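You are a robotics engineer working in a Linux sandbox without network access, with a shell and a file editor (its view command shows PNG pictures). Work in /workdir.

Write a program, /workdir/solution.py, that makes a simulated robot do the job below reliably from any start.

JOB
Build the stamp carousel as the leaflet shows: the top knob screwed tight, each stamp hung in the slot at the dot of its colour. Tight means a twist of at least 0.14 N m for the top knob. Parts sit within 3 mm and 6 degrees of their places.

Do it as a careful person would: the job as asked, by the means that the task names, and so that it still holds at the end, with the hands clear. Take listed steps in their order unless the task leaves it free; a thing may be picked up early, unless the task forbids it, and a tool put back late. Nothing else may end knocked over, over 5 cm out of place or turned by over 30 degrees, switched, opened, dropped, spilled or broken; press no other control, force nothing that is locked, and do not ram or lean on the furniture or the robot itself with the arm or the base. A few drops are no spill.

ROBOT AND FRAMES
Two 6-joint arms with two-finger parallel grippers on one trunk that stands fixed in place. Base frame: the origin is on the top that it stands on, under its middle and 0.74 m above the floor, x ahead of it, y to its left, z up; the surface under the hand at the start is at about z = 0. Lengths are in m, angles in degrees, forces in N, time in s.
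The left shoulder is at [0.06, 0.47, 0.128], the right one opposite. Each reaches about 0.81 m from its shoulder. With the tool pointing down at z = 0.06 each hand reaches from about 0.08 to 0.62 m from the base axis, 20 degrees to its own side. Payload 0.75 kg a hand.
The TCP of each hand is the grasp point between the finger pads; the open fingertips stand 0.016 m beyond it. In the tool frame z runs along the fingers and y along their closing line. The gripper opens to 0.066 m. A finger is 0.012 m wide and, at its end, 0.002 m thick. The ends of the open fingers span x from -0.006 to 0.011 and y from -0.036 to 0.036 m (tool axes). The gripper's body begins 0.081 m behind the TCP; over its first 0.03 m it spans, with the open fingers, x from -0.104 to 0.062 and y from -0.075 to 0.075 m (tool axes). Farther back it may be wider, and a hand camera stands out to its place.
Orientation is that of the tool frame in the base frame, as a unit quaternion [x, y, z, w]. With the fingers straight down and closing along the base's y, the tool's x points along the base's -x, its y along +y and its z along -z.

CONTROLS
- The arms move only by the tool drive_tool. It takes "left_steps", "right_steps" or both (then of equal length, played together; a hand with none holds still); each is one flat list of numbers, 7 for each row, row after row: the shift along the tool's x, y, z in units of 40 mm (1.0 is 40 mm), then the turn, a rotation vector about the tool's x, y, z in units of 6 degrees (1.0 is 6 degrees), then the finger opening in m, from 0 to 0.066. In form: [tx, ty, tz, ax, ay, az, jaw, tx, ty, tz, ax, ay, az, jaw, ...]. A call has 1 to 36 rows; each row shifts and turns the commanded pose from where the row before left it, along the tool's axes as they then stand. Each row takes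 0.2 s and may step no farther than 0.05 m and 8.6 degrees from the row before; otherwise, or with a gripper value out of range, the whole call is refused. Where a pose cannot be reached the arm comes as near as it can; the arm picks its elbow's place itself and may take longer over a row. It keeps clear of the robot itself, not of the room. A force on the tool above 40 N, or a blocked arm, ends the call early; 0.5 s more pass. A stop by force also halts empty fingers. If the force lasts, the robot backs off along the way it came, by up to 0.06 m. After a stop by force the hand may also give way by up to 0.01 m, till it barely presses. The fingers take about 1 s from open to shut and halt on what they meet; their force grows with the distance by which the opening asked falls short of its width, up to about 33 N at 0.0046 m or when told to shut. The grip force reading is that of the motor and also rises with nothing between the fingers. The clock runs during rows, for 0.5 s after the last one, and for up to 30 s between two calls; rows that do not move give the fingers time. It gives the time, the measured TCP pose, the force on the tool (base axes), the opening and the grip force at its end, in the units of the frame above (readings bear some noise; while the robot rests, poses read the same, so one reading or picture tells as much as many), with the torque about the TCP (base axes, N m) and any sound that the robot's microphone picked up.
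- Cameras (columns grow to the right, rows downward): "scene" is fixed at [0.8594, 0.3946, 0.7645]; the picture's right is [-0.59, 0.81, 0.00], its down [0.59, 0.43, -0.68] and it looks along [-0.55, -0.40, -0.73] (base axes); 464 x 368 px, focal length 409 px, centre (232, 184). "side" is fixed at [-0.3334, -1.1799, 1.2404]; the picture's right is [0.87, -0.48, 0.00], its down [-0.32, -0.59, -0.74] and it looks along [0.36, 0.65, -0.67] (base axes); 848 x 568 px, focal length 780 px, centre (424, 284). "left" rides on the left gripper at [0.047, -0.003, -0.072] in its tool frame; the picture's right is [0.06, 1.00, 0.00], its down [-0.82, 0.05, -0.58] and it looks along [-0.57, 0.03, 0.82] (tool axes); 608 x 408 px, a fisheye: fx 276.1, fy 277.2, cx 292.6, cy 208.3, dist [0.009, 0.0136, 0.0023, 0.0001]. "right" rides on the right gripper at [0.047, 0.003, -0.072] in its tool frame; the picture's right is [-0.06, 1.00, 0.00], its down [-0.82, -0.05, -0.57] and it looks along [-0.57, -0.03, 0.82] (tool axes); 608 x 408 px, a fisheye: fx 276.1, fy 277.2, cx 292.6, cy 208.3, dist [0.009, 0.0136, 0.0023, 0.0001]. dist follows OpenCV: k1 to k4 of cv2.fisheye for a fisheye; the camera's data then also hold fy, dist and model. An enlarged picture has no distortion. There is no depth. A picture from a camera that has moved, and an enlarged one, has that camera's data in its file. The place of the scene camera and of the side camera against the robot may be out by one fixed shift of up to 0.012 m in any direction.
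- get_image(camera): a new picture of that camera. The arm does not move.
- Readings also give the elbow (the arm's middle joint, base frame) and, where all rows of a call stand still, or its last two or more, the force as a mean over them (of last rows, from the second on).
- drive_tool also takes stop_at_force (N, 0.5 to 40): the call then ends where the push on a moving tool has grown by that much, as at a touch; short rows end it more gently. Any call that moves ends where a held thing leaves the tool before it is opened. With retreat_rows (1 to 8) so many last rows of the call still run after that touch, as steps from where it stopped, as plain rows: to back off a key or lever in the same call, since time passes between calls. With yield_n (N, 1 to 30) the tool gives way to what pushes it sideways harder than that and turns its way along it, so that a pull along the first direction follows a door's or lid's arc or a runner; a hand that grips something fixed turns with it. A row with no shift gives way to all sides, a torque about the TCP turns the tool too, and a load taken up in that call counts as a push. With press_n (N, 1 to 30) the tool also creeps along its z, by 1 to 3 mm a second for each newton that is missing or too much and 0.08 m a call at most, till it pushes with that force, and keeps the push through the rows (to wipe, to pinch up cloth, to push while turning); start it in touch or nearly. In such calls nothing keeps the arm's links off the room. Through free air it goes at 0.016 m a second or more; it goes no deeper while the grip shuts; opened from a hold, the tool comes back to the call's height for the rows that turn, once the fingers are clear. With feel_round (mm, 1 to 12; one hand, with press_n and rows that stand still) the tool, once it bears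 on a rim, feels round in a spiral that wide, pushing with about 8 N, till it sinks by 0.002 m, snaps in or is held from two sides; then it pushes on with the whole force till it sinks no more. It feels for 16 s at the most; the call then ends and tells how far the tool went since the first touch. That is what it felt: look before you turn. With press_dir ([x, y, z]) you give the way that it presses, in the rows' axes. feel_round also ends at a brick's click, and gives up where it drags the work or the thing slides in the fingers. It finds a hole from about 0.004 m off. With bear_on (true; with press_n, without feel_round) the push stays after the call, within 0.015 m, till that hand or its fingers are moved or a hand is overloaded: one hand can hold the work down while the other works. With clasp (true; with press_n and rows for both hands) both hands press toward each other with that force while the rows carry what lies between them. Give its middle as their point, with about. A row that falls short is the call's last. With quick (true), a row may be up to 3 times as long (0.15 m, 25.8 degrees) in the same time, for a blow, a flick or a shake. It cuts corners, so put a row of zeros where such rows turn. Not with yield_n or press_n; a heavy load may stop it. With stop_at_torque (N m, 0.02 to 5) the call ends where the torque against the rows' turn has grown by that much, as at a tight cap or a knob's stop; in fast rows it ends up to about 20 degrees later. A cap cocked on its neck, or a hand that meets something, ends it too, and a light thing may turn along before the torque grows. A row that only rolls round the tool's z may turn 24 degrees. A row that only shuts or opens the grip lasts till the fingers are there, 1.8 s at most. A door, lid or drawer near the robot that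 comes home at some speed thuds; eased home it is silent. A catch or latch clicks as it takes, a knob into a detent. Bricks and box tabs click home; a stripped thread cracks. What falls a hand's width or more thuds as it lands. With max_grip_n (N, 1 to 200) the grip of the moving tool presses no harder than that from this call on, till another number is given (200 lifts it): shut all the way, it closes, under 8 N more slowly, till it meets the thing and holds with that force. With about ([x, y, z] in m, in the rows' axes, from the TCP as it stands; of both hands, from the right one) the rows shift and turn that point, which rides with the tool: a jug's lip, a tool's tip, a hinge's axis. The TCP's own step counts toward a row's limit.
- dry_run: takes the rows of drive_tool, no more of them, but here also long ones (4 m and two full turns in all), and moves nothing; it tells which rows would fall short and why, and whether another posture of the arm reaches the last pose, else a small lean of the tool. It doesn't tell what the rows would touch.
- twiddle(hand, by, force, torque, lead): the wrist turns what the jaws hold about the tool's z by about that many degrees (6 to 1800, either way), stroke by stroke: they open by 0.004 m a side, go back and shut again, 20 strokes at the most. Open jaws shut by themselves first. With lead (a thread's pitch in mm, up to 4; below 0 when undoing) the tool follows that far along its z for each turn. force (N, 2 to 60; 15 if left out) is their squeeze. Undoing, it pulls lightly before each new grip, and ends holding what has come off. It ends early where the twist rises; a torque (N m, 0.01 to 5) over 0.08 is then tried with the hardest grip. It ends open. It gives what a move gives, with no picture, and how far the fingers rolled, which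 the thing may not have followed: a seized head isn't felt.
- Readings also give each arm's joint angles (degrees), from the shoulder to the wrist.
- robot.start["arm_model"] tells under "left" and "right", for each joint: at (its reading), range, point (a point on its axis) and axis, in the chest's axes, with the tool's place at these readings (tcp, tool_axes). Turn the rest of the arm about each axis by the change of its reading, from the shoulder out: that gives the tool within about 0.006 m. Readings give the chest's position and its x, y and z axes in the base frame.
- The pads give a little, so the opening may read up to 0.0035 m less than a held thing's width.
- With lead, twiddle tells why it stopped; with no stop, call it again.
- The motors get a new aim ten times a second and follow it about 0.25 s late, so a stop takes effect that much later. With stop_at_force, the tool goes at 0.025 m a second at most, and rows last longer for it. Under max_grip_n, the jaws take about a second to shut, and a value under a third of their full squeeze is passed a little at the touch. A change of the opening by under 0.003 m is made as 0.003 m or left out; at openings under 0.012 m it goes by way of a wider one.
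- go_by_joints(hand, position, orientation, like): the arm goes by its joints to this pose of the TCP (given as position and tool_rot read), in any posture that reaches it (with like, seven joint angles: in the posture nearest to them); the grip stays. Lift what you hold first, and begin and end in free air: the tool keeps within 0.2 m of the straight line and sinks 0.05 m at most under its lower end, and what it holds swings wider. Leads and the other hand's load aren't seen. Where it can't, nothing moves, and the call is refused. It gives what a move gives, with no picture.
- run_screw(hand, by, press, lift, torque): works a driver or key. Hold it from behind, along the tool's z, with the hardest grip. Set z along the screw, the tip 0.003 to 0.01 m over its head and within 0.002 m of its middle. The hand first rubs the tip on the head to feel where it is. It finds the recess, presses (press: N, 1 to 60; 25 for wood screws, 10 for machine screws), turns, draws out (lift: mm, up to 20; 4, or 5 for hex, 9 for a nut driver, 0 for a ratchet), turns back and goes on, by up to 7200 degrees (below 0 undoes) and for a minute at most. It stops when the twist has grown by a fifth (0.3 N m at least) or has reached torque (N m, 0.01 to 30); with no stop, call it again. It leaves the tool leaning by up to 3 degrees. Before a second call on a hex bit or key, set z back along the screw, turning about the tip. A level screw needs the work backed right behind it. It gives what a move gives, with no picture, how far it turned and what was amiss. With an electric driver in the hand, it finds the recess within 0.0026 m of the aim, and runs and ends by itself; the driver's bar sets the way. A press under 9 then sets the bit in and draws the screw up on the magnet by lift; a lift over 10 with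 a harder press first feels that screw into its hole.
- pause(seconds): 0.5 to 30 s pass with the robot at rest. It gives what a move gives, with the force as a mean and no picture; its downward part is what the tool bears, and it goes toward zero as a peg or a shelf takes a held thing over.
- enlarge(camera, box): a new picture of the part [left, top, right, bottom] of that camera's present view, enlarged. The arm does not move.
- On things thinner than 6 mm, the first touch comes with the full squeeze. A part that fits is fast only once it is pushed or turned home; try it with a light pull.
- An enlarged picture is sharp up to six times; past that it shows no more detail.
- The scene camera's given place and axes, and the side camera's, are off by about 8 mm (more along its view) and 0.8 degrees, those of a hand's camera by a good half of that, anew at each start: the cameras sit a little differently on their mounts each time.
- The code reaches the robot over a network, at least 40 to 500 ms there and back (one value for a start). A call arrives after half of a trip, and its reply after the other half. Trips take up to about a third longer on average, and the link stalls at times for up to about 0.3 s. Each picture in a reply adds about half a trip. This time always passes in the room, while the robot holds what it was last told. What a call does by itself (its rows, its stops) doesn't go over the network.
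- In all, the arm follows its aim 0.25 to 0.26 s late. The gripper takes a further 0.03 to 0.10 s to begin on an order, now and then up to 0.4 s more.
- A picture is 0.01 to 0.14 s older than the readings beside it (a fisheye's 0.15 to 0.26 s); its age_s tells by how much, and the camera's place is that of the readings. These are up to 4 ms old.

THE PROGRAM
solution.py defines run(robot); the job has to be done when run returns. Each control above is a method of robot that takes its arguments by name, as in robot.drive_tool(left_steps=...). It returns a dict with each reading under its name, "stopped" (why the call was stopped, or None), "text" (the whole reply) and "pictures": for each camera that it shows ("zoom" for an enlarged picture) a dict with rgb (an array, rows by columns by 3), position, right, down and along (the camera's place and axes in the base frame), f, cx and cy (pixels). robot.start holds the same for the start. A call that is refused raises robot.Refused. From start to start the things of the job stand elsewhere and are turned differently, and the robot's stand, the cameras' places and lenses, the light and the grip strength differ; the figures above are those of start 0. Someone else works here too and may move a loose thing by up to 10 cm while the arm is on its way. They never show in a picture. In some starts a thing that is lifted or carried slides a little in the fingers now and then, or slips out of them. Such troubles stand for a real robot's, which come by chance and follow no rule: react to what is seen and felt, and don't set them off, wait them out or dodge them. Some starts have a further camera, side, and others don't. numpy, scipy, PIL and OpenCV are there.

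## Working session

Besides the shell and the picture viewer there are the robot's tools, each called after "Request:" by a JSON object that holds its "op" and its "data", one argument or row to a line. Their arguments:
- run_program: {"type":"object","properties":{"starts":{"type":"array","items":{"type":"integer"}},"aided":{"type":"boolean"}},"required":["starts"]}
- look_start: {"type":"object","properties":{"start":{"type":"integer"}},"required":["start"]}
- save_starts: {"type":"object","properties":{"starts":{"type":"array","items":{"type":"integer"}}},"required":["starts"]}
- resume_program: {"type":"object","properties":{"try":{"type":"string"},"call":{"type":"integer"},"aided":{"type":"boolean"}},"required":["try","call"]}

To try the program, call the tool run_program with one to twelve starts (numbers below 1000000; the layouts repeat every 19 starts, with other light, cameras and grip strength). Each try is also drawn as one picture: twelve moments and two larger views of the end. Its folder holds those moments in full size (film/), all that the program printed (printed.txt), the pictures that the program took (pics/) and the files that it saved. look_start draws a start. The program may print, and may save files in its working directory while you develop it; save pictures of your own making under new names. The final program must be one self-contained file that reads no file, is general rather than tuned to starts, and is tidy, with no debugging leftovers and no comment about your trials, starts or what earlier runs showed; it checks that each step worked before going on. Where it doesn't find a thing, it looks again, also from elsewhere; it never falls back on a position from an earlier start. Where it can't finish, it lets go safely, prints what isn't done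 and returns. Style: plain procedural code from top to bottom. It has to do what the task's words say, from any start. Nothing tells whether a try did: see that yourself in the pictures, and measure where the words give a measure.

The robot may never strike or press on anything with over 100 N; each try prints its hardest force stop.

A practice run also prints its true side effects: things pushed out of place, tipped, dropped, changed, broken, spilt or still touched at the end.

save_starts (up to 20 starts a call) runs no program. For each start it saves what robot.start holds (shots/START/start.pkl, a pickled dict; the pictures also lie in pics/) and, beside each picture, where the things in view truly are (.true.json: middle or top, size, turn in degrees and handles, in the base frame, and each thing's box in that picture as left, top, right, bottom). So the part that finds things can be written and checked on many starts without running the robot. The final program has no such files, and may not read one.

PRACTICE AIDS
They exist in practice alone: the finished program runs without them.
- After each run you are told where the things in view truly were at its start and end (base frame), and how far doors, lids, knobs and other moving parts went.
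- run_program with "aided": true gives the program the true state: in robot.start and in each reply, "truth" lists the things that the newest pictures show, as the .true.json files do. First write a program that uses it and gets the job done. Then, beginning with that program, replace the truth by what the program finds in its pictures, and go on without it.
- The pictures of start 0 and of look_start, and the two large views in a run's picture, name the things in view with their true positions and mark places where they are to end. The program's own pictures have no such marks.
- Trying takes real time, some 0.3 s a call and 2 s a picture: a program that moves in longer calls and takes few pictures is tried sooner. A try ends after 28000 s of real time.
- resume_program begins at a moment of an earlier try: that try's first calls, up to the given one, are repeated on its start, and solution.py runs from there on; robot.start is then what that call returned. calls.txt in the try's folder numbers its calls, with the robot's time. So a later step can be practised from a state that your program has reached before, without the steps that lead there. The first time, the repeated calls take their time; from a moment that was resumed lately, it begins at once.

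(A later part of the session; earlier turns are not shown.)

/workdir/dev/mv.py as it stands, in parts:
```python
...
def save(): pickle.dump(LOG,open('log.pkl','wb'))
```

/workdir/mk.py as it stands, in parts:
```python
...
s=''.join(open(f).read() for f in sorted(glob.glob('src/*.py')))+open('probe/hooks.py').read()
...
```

Request:
{"op": "run_program", "data": {
  "starts": [238,239,240,241,242,243,244,245,246,247]
}}

```text
start 238: the program ran to its end; ended at 1154 s after 649 calls; force stops 0; side effects: none; picture: runs/045_start238/film.png
truly, at the start (base frame, m): carousel foot middle [0.315, 0.06, 0.083], turned -90.0 degrees; chrome column middle [0.371, 0.4, 0.038], turned -28.0 degrees; brass bearing middle [0.294, 0.396, 0.013], turned -105.0 degrees; slotted plate middle [0.271, 0.286, 0.02], turned -105.0 degrees; teal collar middle [0.236, 0.412, 0.018], turned -105.0 degrees; clip dish middle [0.37, -0.343, 0.018], turned 48.0 degrees; round stamp middle [0.35, -0.15, 0.04], turned -90.0 degrees; round stamp middle [0.252, -0.207, 0.04], turned -105.0 degrees; round stamp middle [0.365, -0.271, 0.04], turned 6.0 degrees; round stamp middle [0.27, -0.092, 0.04], turned -90.0 degrees; round stamp middle [0.232, -0.276, 0.04], turned 104.0 degrees; round stamp middle [0.35, -0.208, 0.04], turned -90.0 degrees; round stamp middle [0.27, -0.15, 0.04], turned -90.0 degrees; round stamp middle [0.35, -0.092, 0.04], turned -90.0 degrees; top knob middle [0.294, -0.419, 0.011], turned 109.0 degrees; stamp board middle [0.305, -0.22, 0.004], turned -90.0 degrees
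truly, at the end (base frame, m): carousel foot middle [0.204, 0.004, 0.083], turned -91.0 degrees; chrome column middle [0.204, 0.004, 0.05], turned -69.0 degrees; brass bearing middle [0.205, 0.004, 0.085], turned -80.0 degrees; slotted plate middle [0.205, 0.004, 0.102], turned -130.0 degrees; teal collar middle [0.205, 0.004, 0.124], turned -152.0 degrees; clip dish middle [0.205, 0.004, 0.144], turned 80.0 degrees; round stamp middle [0.165, -0.043, 0.083], turned -85.0 degrees; round stamp middle [0.21, -0.058, 0.083], turned -57.0 degrees; round stamp middle [0.252, -0.036, 0.083], turned 114.0 degrees; round stamp middle [0.266, 0.011, 0.083], turned 132.0 degrees; round stamp middle [0.246, 0.052, 0.083], turned -77.0 degrees; round stamp middle [0.198, 0.065, 0.083], turned 142.0 degrees; round stamp middle [0.156, 0.044, 0.083], turned -180.0 degrees; round stamp middle [0.142, -0.001, 0.083], turned -131.0 degrees; top knob middle [0.204, 0.004, 0.166], turned -11.0 degrees; carousel parts board middle [0.274, 0.319, 0.004], turned -105.0 degrees
Trying again: stopped in row 10 (left hand): the held thing left the tool; the commanded pose is now the measured one
The carousel is built.

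start 239: the program ran to its end; ended at 1272 s after 752 calls; force stops 0; side effects: none; picture: runs/045_start239/film.png
truly, at the start (base frame, m): carousel foot middle [0.365, 0.01, 0.083], turned -90.0 degrees; chrome column middle [0.394, 0.404, 0.01], turned 177.0 degrees; brass bearing middle [0.341, 0.325, 0.013], turned -87.0 degrees; slotted plate middle [0.353, 0.213, 0.02], turned -87.0 degrees; teal collar middle [0.281, 0.322, 0.018], turned -87.0 degrees; clip dish middle [0.4, -0.388, 0.018], turned -90.0 degrees; round stamp middle [0.4, -0.2, 0.04], turned -90.0 degrees; round stamp middle [0.32, -0.258, 0.04], turned -90.0 degrees; round stamp middle [0.505, -0.277, 0.013], turned -89.0 degrees; round stamp middle [0.32, -0.142, 0.04], turned -90.0 degrees; round stamp middle [0.305, -0.325, 0.04], turned 44.0 degrees; round stamp middle [0.4, -0.258, 0.04], turned -90.0 degrees; round stamp middle [0.32, -0.2, 0.04], turned -90.0 degrees; round stamp middle [0.4, -0.142, 0.04], turned -90.0 degrees; top knob middle [0.32, -0.388, 0.019], turned 0.0 degrees; stamp board middle [0.355, -0.27, 0.004], turned -90.0 degrees
truly, at the end (base frame, m): carousel foot middle [0.226, -0.039, 0.083], turned -91.0 degrees; chrome column middle [0.227, -0.039, 0.05], turned -146.0 degrees; slotted plate middle [0.227, -0.039, 0.102], turned -135.0 degrees; teal collar middle [0.227, -0.039, 0.124], turned -136.0 degrees; clip dish middle [0.226, -0.04, 0.144], turned -62.0 degrees; round stamp middle [0.184, -0.082, 0.083], turned -82.0 degrees; round stamp middle [0.227, -0.101, 0.083], turned -42.0 degrees; round stamp middle [0.271, -0.083, 0.083], turned 119.0 degrees; round stamp middle [0.289, -0.04, 0.083], turned 35.0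 degrees; round stamp middle [0.27, 0.005, 0.083], turned -124.0 degrees; round stamp middle [0.226, 0.023, 0.083], turned 145.0 degrees; round stamp middle [0.183, 0.003, 0.083], turned 178.0 degrees; round stamp middle [0.164, -0.038, 0.083], turned -138.0 degrees; top knob middle [0.226, -0.039, 0.166], turned 7.0 degrees; stamp board middle [0.355, -0.27, 0.004], turned -90.0 degrees; carousel parts board middle [0.345, 0.245, 0.004], turned -87.0 degrees
Trying again: the column does not go over the rod
Trying again: there is no free way for the left hand
The carousel is built.

start 240: the program ran to its end; ended at 892 s after 454 calls; force stops 2, the hardest at 50 N; side effects: sc plate is still touched; picture: runs/045_start240/film.png
truly, at the start (base frame, m): carousel foot middle [0.265, -0.04, 0.083], turned -90.0 degrees; chrome column middle [0.301, 0.268, 0.038], turned -109.0 degrees; brass bearing middle [0.355, 0.273, 0.01], turned 157.0 degrees; slotted plate middle [0.213, 0.178, 0.02], turned -109.0 degrees; teal collar middle [0.187, 0.306, 0.018], turned -109.0 degrees; clip dish middle [0.284, -0.481, 0.016], turned 53.0 degrees; round stamp middle [0.3, -0.25, 0.04], turned -90.0 degrees; round stamp middle [0.22, -0.308, 0.04], turned -90.0 degrees; round stamp middle [0.3, -0.366, 0.04], turned -90.0 degrees; round stamp middle [0.22, -0.192, 0.04], turned -90.0 degrees; round stamp middle [0.202, -0.378, 0.04], turned -103.0 degrees; round stamp middle [0.3, -0.308, 0.04], turned -90.0 degrees; round stamp middle [0.22, -0.25, 0.04], turned -90.0 degrees; round stamp middle [0.3, -0.192, 0.04], turned -90.0 degrees; top knob middle [0.22, -0.438, 0.019], turned 0.0 degrees; stamp board middle [0.255, -0.32, 0.004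], turned -90.0 degrees
truly, at the end (base frame, m): carousel foot middle [0.258, -0.047, 0.083], turned -82.0 degrees; chrome column middle [0.258, -0.047, 0.05], turned -109.0 degrees; brass bearing middle [0.258, -0.047, 0.086], turned 115.0 degrees; slotted plate middle [0.258, -0.047, 0.103], turned -72.0 degrees; teal collar middle [0.259, -0.047, 0.125], turned -108.0 degrees; clip dish middle [0.258, -0.047, 0.145], turned -63.0 degrees; round stamp middle [0.3, -0.25, 0.04], turned -90.0 degrees; round stamp middle [0.22, -0.308, 0.04], turned -90.0 degrees; round stamp middle [0.3, -0.366, 0.04], turned -90.0 degrees; round stamp middle [0.22, -0.192, 0.04], turned -90.0 degrees; round stamp middle [0.202, -0.378, 0.04], turned -103.0 degrees; round stamp middle [0.3, -0.308, 0.04], turned -90.0 degrees; round stamp middle [0.22, -0.25, 0.04], turned -90.0 degrees; round stamp middle [0.3, -0.192, 0.04], turned -90.0 degrees; top knob middle [0.213, -0.45, 0.021], turned -11.0 degrees; carousel parts board middle [0.218, 0.211, 0.004], turned -109.0 degrees
Trying again: the collar is not where it was
Trying again: stopped in row 3 (right hand): the held thing left the tool; the commanded pose is now the measured one
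Trying again: the fingers missed the knob
Trying again: it found no way there; nothing moved
Trying again: it found no way there; nothing moved
Trying again: it found no way there; nothing moved
Trying again: no grip reached the knob
Trying again: stopped in row 5 (right hand): the force on the tool passed its limit at 49 N (the readings are from after the stop); the commanded pose is now the measured one
Stopped: stopped in row 3 (right hand): the force on the tool passed its limit at 50 N (the readings are from after the stop); the commanded pose is now the measured one
Not fitted: knob, brown, white, purple, blue, green, yellow, orange, red

start 241: the program ran to its end; ended at 1083 s after 584 calls; force stops 0; side effects: none; picture: runs/045_start241/film.png
truly, at the start (base frame, m): carousel foot middle [0.265, -0.04, 0.083], turned -90.0 degrees; chrome column middle [0.28, 0.308, 0.038], turned -100.0 degrees; brass bearing middle [0.305, 0.36, 0.01], turned -22.0 degrees; slotted plate middle [0.208, 0.205, 0.02], turned -100.0 degrees; teal collar middle [0.195, 0.359, 0.018], turned 131.0 degrees; clip dish middle [0.332, -0.438, 0.018], turned 54.0 degrees; round stamp middle [0.3, -0.25, 0.04], turned -90.0 degrees; round stamp middle [0.17, -0.313, 0.04], turned 161.0 degrees; round stamp middle [0.3, -0.366, 0.04], turned -90.0 degrees; round stamp middle [0.22, -0.192, 0.04], turned -90.0 degrees; round stamp middle [0.189, -0.4, 0.04], turned 176.0 degrees; round stamp middle [0.394, -0.353, 0.013], turned -66.0 degrees; round stamp middle [0.22, -0.25, 0.04], turned -90.0 degrees; round stamp middle [0.3, -0.192, 0.04], turned -90.0 degrees; top knob middle [0.253, -0.436, 0.019], turned -99.0 degrees; leaflet middle [0.502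, -0.065, 0.133], turned -89.0 degrees
truly, at the end (base frame, m): carousel foot middle [0.265, -0.04, 0.083], turned -91.0 degrees; chrome column middle [0.265, -0.039, 0.05], turned -142.0 degrees; brass bearing middle [0.265, -0.039, 0.085], turned -147.0 degrees; slotted plate middle [0.265, -0.039, 0.102], turned -138.0 degrees; teal collar middle [0.265, -0.04, 0.124], turned -31.0 degrees; clip dish middle [0.265, -0.04, 0.144], turned 109.0 degrees; round stamp middle [0.221, -0.08, 0.083], turned -87.0 degrees; round stamp middle [0.263, -0.1, 0.083], turned -167.0 degrees; round stamp middle [0.307, -0.084, 0.083], turned 18.0 degrees; round stamp middle [0.328, -0.043, 0.083], turned 24.0 degrees; round stamp middle [0.313, 0.002, 0.083], turned 8.0 degrees; round stamp middle [0.267, 0.021, 0.083], turned 13.0 degrees; round stamp middle [0.225, 0.007, 0.083], turned 165.0 degrees; round stamp middle [0.203, -0.035, 0.083], turned -146.0 degrees; top knob middle [0.265, -0.04, 0.166], turned -103.0 degrees; stamp board middle [0.255, -0.32, 0.004], turned -90.0 degrees
Trying again: the knob is not where it was
The carousel is built.

start 242: the program ran to its end; ended at 951 s after 557 calls; force stops 0; side effects: none; picture: runs/045_start242/film.png
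truly, at the start (base frame, m): carousel foot middle [0.365, -0.09, 0.083], turned -90.0 degrees; chrome column middle [0.385, 0.26, 0.038], turned -77.0 degrees; brass bearing middle [0.386, 0.31, 0.011], turned -93.0 degrees; slotted plate middle [0.357, 0.138, 0.02], turned -77.0 degrees; teal collar middle [0.268, 0.233, 0.018], turned -77.0 degrees; clip dish middle [0.439, -0.412, 0.018], turned 93.0 degrees; round stamp middle [0.4, -0.3, 0.04], turned -90.0 degrees; round stamp middle [0.313, -0.398, 0.04], turned -82.0 degrees; round stamp middle [0.373, -0.431, 0.04], turned 8.0 degrees; round stamp middle [0.32, -0.242, 0.04], turned -90.0 degrees; round stamp middle [0.275, -0.465, 0.04], turned 170.0 degrees; round stamp middle [0.392, -0.351, 0.04], turned -151.0 degrees; round stamp middle [0.32, -0.3, 0.04], turned -90.0 degrees; round stamp middle [0.4, -0.242, 0.04], turned -90.0 degrees; top knob middle [0.337, -0.483, 0.019], turned 29.0 degrees; stamp board middle [0.355, -0.37, 0.004], turned -90.0 degrees
truly, at the end (base frame, m): carousel foot middle [0.234, -0.05, 0.083], turned -91.0 degrees; chrome column middle [0.234, -0.05, 0.05], turned -104.0 degrees; brass bearing middle [0.235, -0.05, 0.085], turned 142.0 degrees; slotted plate middle [0.235, -0.05, 0.102], turned -134.0 degrees; teal collar middle [0.235, -0.05, 0.124], turned -132.0 degrees; clip dish middle [0.235, -0.05, 0.144], turned 150.0 degrees; round stamp middle [0.192, -0.094, 0.083], turned -72.0 degrees; round stamp middle [0.237, -0.11, 0.083], turned -7.0 degrees; round stamp middle [0.279, -0.092, 0.083], turned 144.0 degrees; round stamp middle [0.298, -0.049, 0.083], turned 47.0 degrees; round stamp middle [0.277, -0.006, 0.083], turned 34.0 degrees; round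 stamp middle [0.235, 0.014, 0.083], turned 82.0 degrees; round stamp middle [0.19, -0.005, 0.083], turned -165.0 degrees; round stamp middle [0.173, -0.05, 0.083], turned -125.0 degrees; top knob middle [0.234, -0.05, 0.166], turned 87.0 degrees; stamp board middle [0.355, -0.37, 0.004], turned -90.0 degrees
The carousel is built.

start 243: the program ran to its end; ended at 1197 s after 700 calls; force stops 0; side effects: none; picture: runs/045_start243/film.png
truly, at the start (base frame, m): carousel foot middle [0.365, 0.01, 0.083], turned -90.0 degrees; chrome column middle [0.41, 0.385, 0.038], turned 35.0 degrees; brass bearing middle [0.334, 0.351, 0.013], turned -93.0 degrees; slotted plate middle [0.333, 0.238, 0.02], turned -93.0 degrees; teal collar middle [0.274, 0.355, 0.018], turned -93.0 degrees; clip dish middle [0.441, -0.352, 0.018], turned -9.0 degrees; round stamp middle [0.4, -0.2, 0.04], turned -90.0 degrees; round stamp middle [0.283, -0.249, 0.04], turned -146.0 degrees; round stamp middle [0.375, -0.316, 0.04], turned 34.0 degrees; round stamp middle [0.32, -0.142, 0.04], turned -90.0 degrees; round stamp middle [0.295, -0.314, 0.04], turned -17.0 degrees; round stamp middle [0.4, -0.258, 0.04], turned -90.0 degrees; round stamp middle [0.32, -0.2, 0.04], turned -90.0 degrees; round stamp middle [0.4, -0.142, 0.04], turned -90.0 degrees; top knob middle [0.33, -0.411, 0.019], turned 134.0 degrees; stamp board middle [0.355, -0.27, 0.004], turned -90.0 degrees
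truly, at the end (base frame, m): carousel foot middle [0.234, -0.043, 0.083], turned -99.0 degrees; chrome column middle [0.235, -0.044, 0.05], turned 7.0 degrees; brass bearing middle [0.235, -0.043, 0.085], turned -38.0 degrees; slotted plate middle [0.235, -0.044, 0.102], turned -139.0 degrees; teal collar middle [0.235, -0.044, 0.124], turned -163.0 degrees; clip dish middle [0.234, -0.044, 0.144], turned 20.0 degrees; round stamp middle [0.189, -0.085, 0.083], turned -80.0 degrees; round stamp middle [0.23, -0.105, 0.083], turned -97.0 degrees; round stamp middle [0.276, -0.089, 0.083], turned 139.0 degrees; round stamp middle [0.297, -0.048, 0.083], turned -12.0 degrees; round stamp middle [0.281, -0.004, 0.083], turned 172.0 degrees; round stamp middle [0.238, 0.018, 0.083], turned 145.0 degrees; round stamp middle [0.194, 0.001, 0.083], turned 179.0 degrees; round stamp middle [0.172, -0.039, 0.083], turned -140.0 degrees; top knob middle [0.234, -0.043, 0.166], turned -177.0 degrees; carousel parts board middle [0.329, 0.271, 0.004], turned -93.0 degrees
Trying again: the bearing does not go over the rod
Trying again: the collar is not where it was
The carousel is built.

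start 244: the program ran to its end; ended at 1219 s after 586 calls; force stops 0; side effects: none; picture: runs/045_start244/film.png
truly, at the start (base frame, m): carousel foot middle [0.315, 0.01, 0.083], turned -90.0 degrees; chrome column middle [0.342, 0.342, 0.038], turned -108.0 degrees; brass bearing middle [0.358, 0.382, 0.013], turned -173.0 degrees; slotted plate middle [0.256, 0.251, 0.02], turned -108.0 degrees; teal collar middle [0.228, 0.379, 0.018], turned -108.0 degrees; clip dish middle [0.332, -0.343, 0.018], turned 93.0 degrees; round stamp middle [0.35, -0.2, 0.04], turned -90.0 degrees; round stamp middle [0.231, -0.258, 0.04], turned -21.0 degrees; round stamp middle [0.452, -0.293, 0.013], turned 115.0 degrees; round stamp middle [0.27, -0.142, 0.04], turned -90.0 degrees; round stamp middle [0.27, -0.316, 0.04], turned -90.0 degrees; round stamp middle [0.35, -0.258, 0.04], turned -90.0 degrees; round stamp middle [0.27, -0.2, 0.04], turned -90.0 degrees; round stamp middle [0.35, -0.142, 0.04], turned -90.0 degrees; top knob middle [0.312, -0.417, 0.019], turned 106.0 degrees; leaflet middle [0.555, 0.01, 0.133], turned -90.0 degrees
truly, at the end (base frame, m): carousel foot middle [0.219, -0.026, 0.083], turned -91.0 degrees; chrome column middle [0.219, -0.027, 0.05], turned -133.0 degrees; brass bearing middle [0.219, -0.027, 0.085], turned -157.0 degrees; slotted plate middle [0.219, -0.026, 0.102], turned -133.0 degrees; teal collar middle [0.219, -0.026, 0.124], turned 111.0 degrees; clip dish middle [0.219, -0.027, 0.144], turned 108.0 degrees; round stamp middle [0.177, -0.07, 0.083], turned -86.0 degrees; round stamp middle [0.221, -0.088, 0.083], turned 17.0 degrees; round stamp middle [0.265, -0.068, 0.083], turned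 -125.0 degrees; round stamp middle [0.281, -0.025, 0.083], turned 7.0 degrees; round stamp middle [0.261, 0.02, 0.083], turned 104.0 degrees; round stamp middle [0.216, 0.037, 0.083], turned 147.0 degrees; round stamp middle [0.174, 0.018, 0.083], turned 167.0 degrees; round stamp middle [0.157, -0.027, 0.083], turned -134.0 degrees; top knob middle [0.219, -0.026, 0.166], turned 161.0 degrees; carousel parts board middle [0.261, 0.284, 0.004], turned -108.0 degrees
The carousel is built.

start 245: the program ran to its end; ended at 1088 s after 636 calls; force stops 0; side effects: none; picture: runs/045_start245/film.png
truly, at the start (base frame, m): carousel foot middle [0.265, -0.04, 0.083], turned -90.0 degrees; chrome column middle [0.3, 0.299, 0.038], turned -111.0 degrees; brass bearing middle [0.244, 0.32, 0.013], turned -111.0 degrees; slotted plate middle [0.209, 0.212, 0.02], turned -111.0 degrees; teal collar middle [0.188, 0.341, 0.018], turned -111.0 degrees; clip dish middle [0.336, -0.477, 0.016], turned 50.0 degrees; round stamp middle [0.3, -0.25, 0.04], turned -90.0 degrees; round stamp middle [0.22, -0.308, 0.04], turned -90.0 degrees; round stamp middle [0.393, -0.383, 0.013], turned 112.0 degrees; round stamp middle [0.22, -0.192, 0.04], turned -90.0 degrees; round stamp middle [0.181, -0.367, 0.04], turned 83.0 degrees; round stamp middle [0.28, -0.342, 0.04], turned -175.0 degrees; round stamp middle [0.22, -0.25, 0.04], turned -90.0 degrees; round stamp middle [0.3, -0.192, 0.04], turned -90.0 degrees; top knob middle [0.24, -0.445, 0.019], turned 111.0 degrees; leaflet middle [0.504, -0.023, 0.133], turned -88.0 degrees
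truly, at the end (base frame, m): carousel foot middle [0.264, -0.04, 0.083], turned -90.0 degrees; chrome column middle [0.265, -0.04, 0.05], turned -136.0 degrees; brass bearing middle [0.264, -0.041, 0.085], turned -58.0 degrees; slotted plate middle [0.265, -0.04, 0.102], turned -144.0 degrees; teal collar middle [0.265, -0.04, 0.124], turned -89.0 degrees; clip dish middle [0.265, -0.041, 0.144], turned 168.0 degrees; round stamp middle [0.216, -0.076, 0.083], turned -93.0 degrees; round stamp middle [0.255, -0.101, 0.083], turned -49.0 degrees; round stamp middle [0.302, -0.089, 0.083], turned 46.0 degrees; round stamp middle [0.328, -0.049, 0.083], turned 20.0 degrees; round stamp middle [0.317, -0.004, 0.083], turned -97.0 degrees; round stamp middle [0.276, 0.023, 0.083], turned 55.0 degrees; round stamp middle [0.228, 0.009, 0.083], turned 168.0 degrees; round stamp middle [0.203, -0.03, 0.083], turned -146.0 degrees; top knob middle [0.264, -0.04, 0.166], turned 172.0 degrees; stamp board middle [0.255, -0.32, 0.004], turned -90.0 degrees
Trying again: stopped in row 6 (left hand): the held thing left the tool; the commanded pose is now the measured one
Trying again: stopped in row 6 (left hand): the held thing left the tool; the commanded pose is now the measured one
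The carousel is built.

start 246: the program ran to its end; ended at 1082 s after 616 calls; force stops 0; side effects: none; picture: runs/045_start246/film.png
truly, at the start (base frame, m): carousel foot middle [0.365, 0.01, 0.083], turned -90.0 degrees; chrome column middle [0.38, 0.344, 0.038], turned -80.0 degrees; brass bearing middle [0.422, 0.381, 0.01], turned -129.0 degrees; slotted plate middle [0.346, 0.223, 0.02], turned -80.0 degrees; teal collar middle [0.261, 0.323, 0.018], turned -80.0 degrees; clip dish middle [0.393, -0.432, 0.016], turned -124.0 degrees; round stamp middle [0.4, -0.2, 0.04], turned -90.0 degrees; round stamp middle [0.295, -0.279, 0.04], turned -167.0 degrees; round stamp middle [0.428, -0.332, 0.04], turned 41.0 degrees; round stamp middle [0.32, -0.142, 0.04], turned -90.0 degrees; round stamp middle [0.203, -0.383, 0.032], turned 71.0 degrees; round stamp middle [0.385, -0.256, 0.04], turned -96.0 degrees; round stamp middle [0.32, -0.2, 0.04], turned -90.0 degrees; round stamp middle [0.4, -0.142, 0.04], turned -90.0 degrees; top knob middle [0.32, -0.388, 0.019], turned 0.0 degrees; stamp board middle [0.355, -0.27, 0.004], turned -90.0 degrees
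truly, at the end (base frame, m): carousel foot middle [0.235, -0.04, 0.083], turned -91.0 degrees; chrome column middle [0.236, -0.04, 0.05], turned -139.0 degrees; brass bearing middle [0.236, -0.04, 0.085], turned 171.0 degrees; slotted plate middle [0.236, -0.04, 0.102], turned -135.0 degrees; teal collar middle [0.236, -0.04, 0.124], turned -138.0 degrees; clip dish middle [0.236, -0.04, 0.144], turned -117.0 degrees; round stamp middle [0.192, -0.083, 0.083], turned -82.0 degrees; round stamp middle [0.236, -0.102, 0.083], turned -117.0 degrees; round stamp middle [0.28, -0.083, 0.083], turned 154.0 degrees; round stamp middle [0.299, -0.04, 0.083], turned 52.0 degrees; round stamp middle [0.279, 0.004, 0.083], turned -106.0 degrees; round stamp middle [0.236, 0.022, 0.083], turned 133.0 degrees; round stamp middle [0.192, 0.004, 0.083], turned 175.0 degrees; round stamp middle [0.174, -0.038, 0.083], turned -136.0 degrees; top knob middle [0.235, -0.04, 0.166], turned 46.0 degrees; stamp board middle [0.355, -0.27, 0.004], turned -90.0 degrees
Trying again: the dish is not where it was
The carousel is built.

start 247: the program ran to its end; ended at 14 s after 7 calls; force stops 0; side effects: none; picture: runs/045_start247/film.png
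truly, at the start (base frame, m): carousel foot middle [0.365, -0.04, 0.083], turned -90.0 degrees; chrome column middle [0.417, 0.337, 0.038], turned -154.0 degrees; brass bearing middle [0.461, 0.354, 0.005], turned -52.0 degrees; slotted plate middle [0.325, 0.228, 0.02], turned -94.0 degrees; teal collar middle [0.266, 0.345, 0.018], turned -94.0 degrees; clip dish middle [0.389, -0.438, 0.018], turned -134.0 degrees; round stamp middle [0.4, -0.25, 0.04], turned -90.0 degrees; round stamp middle [0.3, -0.336, 0.04], turned 42.0 degrees; round stamp middle [0.4, -0.366, 0.04], turned -90.0 degrees; round stamp middle [0.32, -0.192, 0.04], turned -90.0 degrees; round stamp middle [0.223, -0.407, 0.013], turned -67.0 degrees; round stamp middle [0.493, -0.308, 0.013], turned 87.0 degrees; round stamp middle [0.32, -0.25, 0.04], turned -90.0 degrees; round stamp middle [0.4, -0.192, 0.04], turned -90.0 degrees; top knob middle [0.32, -0.438, 0.019], turned 0.0 degrees; leaflet middle [0.609, -0.03, 0.133], turned -91.0 degrees
truly, at the end (base frame, m): carousel foot middle [0.365, -0.04, 0.083], turned -90.0 degrees; chrome column middle [0.417, 0.337, 0.038], turned -154.0 degrees; brass bearing middle [0.461, 0.354, 0.005], turned -52.0 degrees; slotted plate middle [0.325, 0.228, 0.02], turned -94.0 degrees; teal collar middle [0.266, 0.345, 0.018], turned -94.0 degrees; clip dish middle [0.389, -0.438, 0.018], turned -134.0 degrees; round stamp middle [0.4, -0.25, 0.04], turned -90.0 degrees; round stamp middle [0.3, -0.336, 0.04], turned 42.0 degrees; round stamp middle [0.4, -0.366, 0.04], turned -90.0 degrees; round stamp middle [0.32, -0.192, 0.04], turned -90.0 degrees; round stamp middle [0.223, -0.407, 0.013], turned -67.0 degrees; round stamp middle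 [0.493, -0.308, 0.013], turned 87.0 degrees; round stamp middle [0.32, -0.25, 0.04], turned -90.0 degrees; round stamp middle [0.4, -0.192, 0.04], turned -90.0 degrees; top knob middle [0.32, -0.438, 0.019], turned 0.0 degrees; stamp board middle [0.355, -0.32, 0.004], turned -90.0 degrees
Stopped: stopped in row 21 (left hand): the arm was blocked; the commanded pose is now the measured one
Not fitted: column, bearing, plate, collar, dish, knob, brown, white, purple, blue, green, yellow, orange, red
```

```bash
cd /workdir; grep -n "SECTIONS" src/*.py; cat runs/045_start247/calls.txt | cut -c1-400; ls runs/045_start247 runs/045_start247/pics; cat src/h_survey.py src/m_run.py
```

```text
src/c_shapes.py:11:SECTIONS = {name: np.array(points) * MM for name, points in {
src/c_shapes.py:23:SECTIONS['head'] = np.vstack([(0, 0.044), SECTIONS['stamp'][9:]])
src/c_shapes.py:104:    return apply(frame, EZ * SECTIONS[kind(name)][:, 1].max() / 2)
src/c_shapes.py:108:    return frame @ pose(EZ * SECTIONS[kind(name)][:, 1].max()) @ turn(EX * np.pi)
src/c_shapes.py:143:    section = SECTIONS[kind(name)]
src/e_find.py:49:    radius, height = SECTIONS[kind(name)].max(0)
src/e_find.py:136:    radius, height = SECTIONS[kind(name)].max(0)
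src/e_find.py:150:    radius, height = SECTIONS[kind(name)].max(0)
src/e_find.py:155:    lowest = np.array([apply(frame, EZ * z) + r * downhill for r, z in SECTIONS[kind(name)]])
src/e_find.py:162:    radius, height = SECTIONS[kind(name)].max(0)
src/e_find.py:243:    centre = pose(EZ * SECTIONS[kind(name)][:, 1].max() / 2)
src/j_plan.py:18:        to_end = height if abs(lean) < 90 * DEG else SECTIONS[part][:, 1].max() - height
src/j_plan.py:149:                   @ pose(-EZ * SECTIONS[kind(name)][:, 1].max() / 2), spot[2])
src/k_handle.py:6:    radius, height = SECTIONS[kind(name)].max(0)
1 2.0 s drive_tool
2 3.2 s go_by_joints
3 4.4 s drive_tool
4 5.3 s go_by_joints
5 10.6 s drive_tool
6 11.5 s drive_tool
7 14.3 s drive_tool
runs/045_start247:
calls.txt
film
film.png
pics
printed.txt
solution.py

runs/045_start247/pics:
000_left.json
000_left.png
000_right.json
000_right.png
000_scene.json
000_scene.png
000_side.json
000_side.png
# ---------------------------------------------------------------- looking round

# Tool x, y (toward the arm's own side), z, yaw and pitch for a look over one half of the table.
LOOKOUTS = ((0.17, 0.09, 0.31, -20, 0), (0.24, 0.17, 0.25, -55, 0), (0.31, 0.22, 0.31, -95, 0),
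            (0.34, 0.33, 0.31, -90, 20), (0.36, 0.30, 0.31, -165, 20), (0.24, 0.34, 0.31, 0, 20),
            (0.32, 0.20, 0.31, 70, 15))


def lookout(hand, x, y, z, yaw, pitch):
    return pointing_down((x, y * SIDE[hand], z), yaw * SIDE[hand] * DEG, pitch * DEG)


def parking_pose(hand):
    return lookout(hand, 0.27, 0.43, 0.31, -20, 0)


def park(robot, hand):
    if np.linalg.norm((tool_now(hand) - parking_pose(hand))[:3, 3]) > 0.03:
        if route(hand, parking_pose(hand)) is None:
            slide(robot, hand, pose(EZ * 0.03) @ tool_now(hand))
        travel(robot, hand, parking_pose(hand))


def raise_hands(robot):
    for hand in SIDE:
        set_up_arm(robot, hand)
        aim = ARMS[hand]['aim']
        inward = unit((shoulder(hand) - aim[:3, 3]) * [1, 1, 0])
        send(robot, hand, [pose(EZ * max(0, 0.3 - aim[2, 3]) + 0.1 * inward) @ aim])
        synchronise(robot, hand)
    for hand in SIDE:
        park(robot, hand)


def look_round(robot, hand, variation=0):
    """Pictures of the hand's half of the table; each variation takes them from other places."""
    park(robot, other_hand(hand))
    ARMS[hand]['jaw'] = OPEN
    views, shift = [], np.array([0.04, -0.04, 0, 25, 5]) * (0, 1, -1)[variation % 3]
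    for spot in LOOKOUTS:
        path = route(hand, lookout(hand, *(spot + shift)))
        if path:
            run_path(robot, hand, path, True)
            views.append(look(robot, hand))
    park(robot, hand)
    return views


def survey(robot):
    """Calibrates both arms and finds everything on the table."""
    views = []
    for hand in SIDE:
        own = look_round(robot, hand)
        calibrate_mount(hand, own)
        for view in own:
            place_camera(view)
        learn_table_colour(hand, own)
        views += own
    large = calibrate_roughly(views)
    find_all(views, ['foot'])
    for hand in SIDE:
        learn_table_colour(hand, views)
    find_all(views, SEARCH_ORDER)
    calibrate_finely(views, large)
    for name in WORLD:
        WORLD[name] = refine(name, WORLD[name], best_views(views, name, WORLD[name]))[1]
    if 'plate' in WORLD:
        read_dots(views)


def review(views, current):
    """Checks each thing against new pictures and looks for those that have gone; current is the part in work."""
    base = base_part()
    if 'foot' in WORLD and locate_carousel(WORLD[base], views) is None:
        guesses = candidates(plan_of(views, TABLE_AREA), base, 4)
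        if not any(locate_carousel(guess, best_views(views, base, guess)) is not None for guess in guesses):
            return False
    if 'foot' in WORLD and current != 'foot' and current not in FITTED and (current in STACK or 'plate' in FITTED):
        note_part(current, best_views(views, current, place_of(current)))
    for name in [name for name in STACK + STAMPS if name in WORLD and name not in FITTED and not is_on_carousel(name)]:
        showing = best_views(views, name, WORLD[name])
        if showing and np.linalg.norm(showing[0]['camera'][:2, 3] - WORLD[name][:2, 3]) < 0.25:
            merit, WORLD[name] = refine(name, WORLD[name], showing)
            if merit < 0.3:
                del WORLD[name]
    missing = [name for name in SEARCH_ORDER if name not in WORLD]
    find_all(views, missing, current if len({view['hand'] for view in views}) == len(SIDE) else None)
    if 'plate' in WORLD and 'plate' not in FITTED and not is_on_carousel('plate') and 'plate' in missing:
        read_dots(views)
    return all(name in WORLD for name in ('foot', current))


def look_again(robot, current, variation):
    """Seeks the carousel and the part with the hand that worked last and, unless that does at once, with both."""
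    hand = max(SIDE, key=lambda hand: ARMS[hand]['busy'])
    views = look_round(robot, hand, variation)
    if variation < 2 and review(views, current):
        return
    if not review(views + look_round(robot, other_hand(hand), variation), current):
        raise Trouble('the %s cannot be found' % ('carousel' if current in WORLD else title(current)))


# ---------------------------------------------------------------- the job

ATTEMPTS = 7


def lower_and_let_go(robot, hand):
    """Lowers the load right where it is, until it bears on something."""
    tool = tool_now(hand)
    feel_along(robot, hand, pose(-EZ * apply(tool, carried_spheres(hand)[:, :3])[:, 2].min()) @ tool)
    let_go(robot, hand)


def set_aside(robot, hand):
    """Puts the load down on the nearest free spot that its grip allows, or where it came from."""
    arm = ARMS[hand]
    name = arm['load']
    if name != 'foot':
        measure_load(robot, hand)
        spots = sorted(free_spots(name), key=lambda spot: np.linalg.norm(spot - tool_now(hand)[:3, 3]))
        rests = [pose(spot) for spot in spots] + [arm['source']]
        if name != 'plate':
            rests += [lying_at(name, spot, heading) for spot in spots[:4] for heading in np.arange(8) * 45 * DEG]
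        for rest in rests:
            tool = best_pose(hand, name, arm['part'], rest, arm['held'])[1]
            if tool is not None and route(hand, pose(LIFT) @ tool):
                put_down(robot, hand, rest)
                return
    lower_and_let_go(robot, hand)


def free_hands(robot):
    """Backs out of the work, puts down what is held and takes both hands out of the way."""
    for hand, arm in ARMS.items():
        if arm['load'] and not still_held(hand):
            arm.update(load=None, way_out=None)
        if arm['jaw'] == 0 and not arm['load']:
            set_jaw(robot, hand, opening_for(arm['part']))
            slide(robot, hand, raised(hand, tool_now(hand), tool_now(hand)[2, 3] + 0.03))
        leave(robot, hand)
        if arm['load']:
            set_aside(robot, hand)
        park(robot, hand)


def view_from_above(robot, hand):
    """A picture of the whole carousel, placed by its plate, or None."""
    park(robot, other_hand(hand))
    ARMS[hand]['jaw'] = OPEN
    outward = unit((WORLD['foot'][:3, 3] - shoulder(hand)) * [1, 1, 0])
    for back, height, pitch in ((0.075, 0.27, 15), (0.1, 0.25, 8), (0.13, 0.24, 0), (0.17, 0.24, -8)):
        path = route(hand, pointing_down(apply(WORLD['foot'], EZ * height) - back * outward,
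                                         np.arctan2(outward[1], outward[0]), pitch * DEG))
        if path:
            run_path(robot, hand, path, True)
            view = look_closely(robot, hand, WORLD['plate'][:3, 3], 0.095)
            plate = locate_carousel(WORLD['plate'], [view])
            if plate is not None:
                return without(dict(view, camera=WORLD['plate'] @ inverse(plate) @ view['camera']), ['dish', 'knob'])
    return None


def check_stamps(robot):
    """Looks down on the carousel from both sides; a stamp that has left its place no longer counts as fitted."""
    unchecked = [name for name in STAMPS if name in FITTED]
    for hand in sorted(SIDE, key=lambda hand: not ARMS[hand]['busy']):
        view = view_from_above(robot, hand) if unchecked else None
        for name in [name for name in unchecked if view and edge_support(view, 'head', place_of(name))[1] > 0.95]:
            unchecked.remove(name)
            FITTED.remove(name)
            note_part(name, [view])


def carry_out(robot, name):
    """Does the leaflet's step for one part. After a mishap it frees the hands, looks again and starts afresh."""
    step = hang if name in STAMPS else screw_on if name == 'knob' else thread_on
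    for attempt in range(ATTEMPTS):
        try:
            if attempt or name not in WORLD or 'foot' not in WORLD or any(arm['jaw'] == 0 for arm in ARMS.values()):
                free_hands(robot)
                look_again(robot, name, attempt)
            if 'plate' not in FITTED and (attempt or not FITTED) and not is_on_carousel(name):
                set_foot(robot)
            if name not in FITTED:
                step(robot, name)
            if name in FITTED:
                return True
            print('The %s is not in its place yet.' % name)
        except Exception as trouble:
            print('Trying again:', trouble)
    return False


def build(robot):
    raise_hands(robot)
    survey(robot)
    if not all(carry_out(robot, name) for name in STACK):
        return
    hung = STAMPS
    for _ in range(3):
        hung = [name for name in hung if name in FITTED or carry_out(robot, name)]
        if any(arm['jaw'] == 0 for arm in ARMS.values()):
            free_hands(robot)
        check_stamps(robot)
        if all(name in FITTED for name in hung):
            return


def run(robot):
    for stage in (build, free_hands):
        try:
            stage(robot)
        except Exception as trouble:
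            print('Stopped:', trouble)
    undone = [name for name in STACK + STAMPS if name not in FITTED]
    print('Not fitted: ' + ', '.join(undone) if undone else 'The carousel is built.')
```

View /workdir/runs/045_start247/film.png

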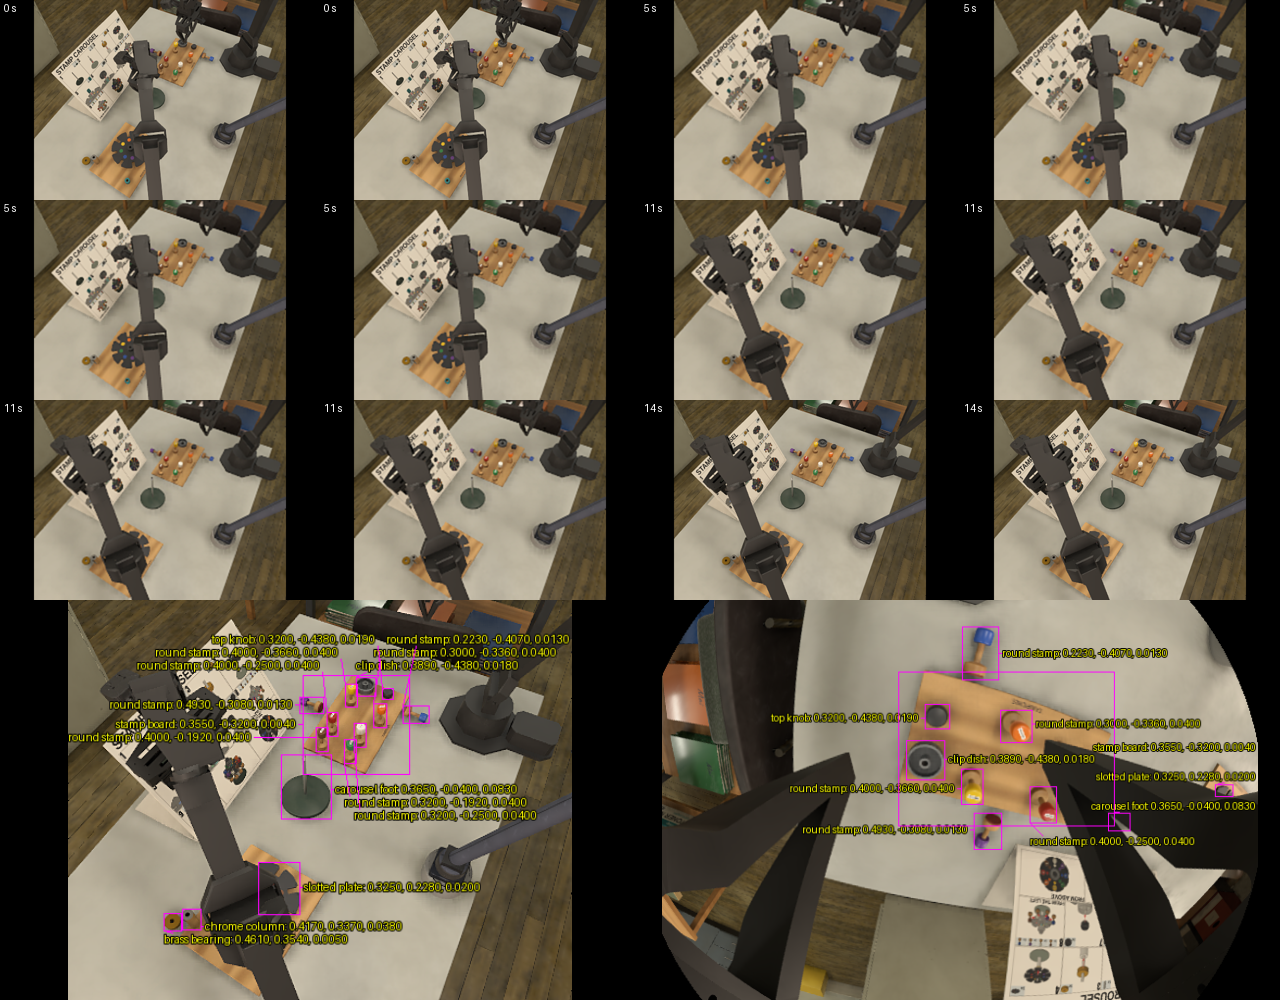

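```bash
cd /workdir && cat mk.py; ls probe; cat probe/p4.py; cat runs/045_start247/pics/000_scene.json; python - <<'E'
from PIL import Image
ims=[Image.open('/workdir/runs/045_start247/pics/000_%s.png'%n).convert('RGB') for n in ('side','scene')]
o=Image.new('RGB',(848+464,568)); o.paste(ims[0],(0,0)); o.paste(ims[1],(848,0)); o.save('/tmp/a.png')
E
```

```text
"""mk.py probe [run_dir call]: builds solution.py from src + hooks + probe, with the saved state for a resume"""
import sys,glob,pickle,base64
s=''.join(open(f).read() for f in sorted(glob.glob('src/*.py')))+open('probe/hooks.py').read()
blob=None
if len(sys.argv)>2:
    st=pickle.load(open(f'runs/{sys.argv[2]}/states.pkl','rb')); n=int(sys.argv[3])
    if n in st: state=st[n]
    else:
        r=[v for v in (v for f in glob.glob(f'runs/{sys.argv[2]}/views*.pkl') for v in pickle.load(open(f,'rb'))) if v['call']==n][0]
        arms=dict(st[max(k for k in st if k<=n)][0]); arms.update(r.get('arms',{})); arms[r['hand']]=r['arm']; state=arms,r['world'],r['fitted'],r['slots']
    blob=(base64.b64encode(pickle.dumps(state)).decode(),n)
s+=f'RESUME={blob!r}\n'+open(f'probe/{sys.argv[1]}.py').read()
open('solution.py','w').write(s); compile(s,'solution.py','exec')
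hooks.py
p1.py
p2.py
p3.py
p4.py
p5.py
p6.py
p7.py
p8.py
p9.py
survey.py
ATTEMPTS=5
_run=run
def run(robot):
    try: _run(Spy(robot)); finish()
    except Exception as e: finish(e)
{"position": [0.0755, 0.4538, 0.9229], "right": [-0.8855, -0.4646, 0.0], "down": [-0.396, 0.7547, -0.523], "along": [0.243, -0.4632, -0.8523], "f": 405.1, "cx": 232.0, "cy": 184.0, "age_s": 0.044}
```

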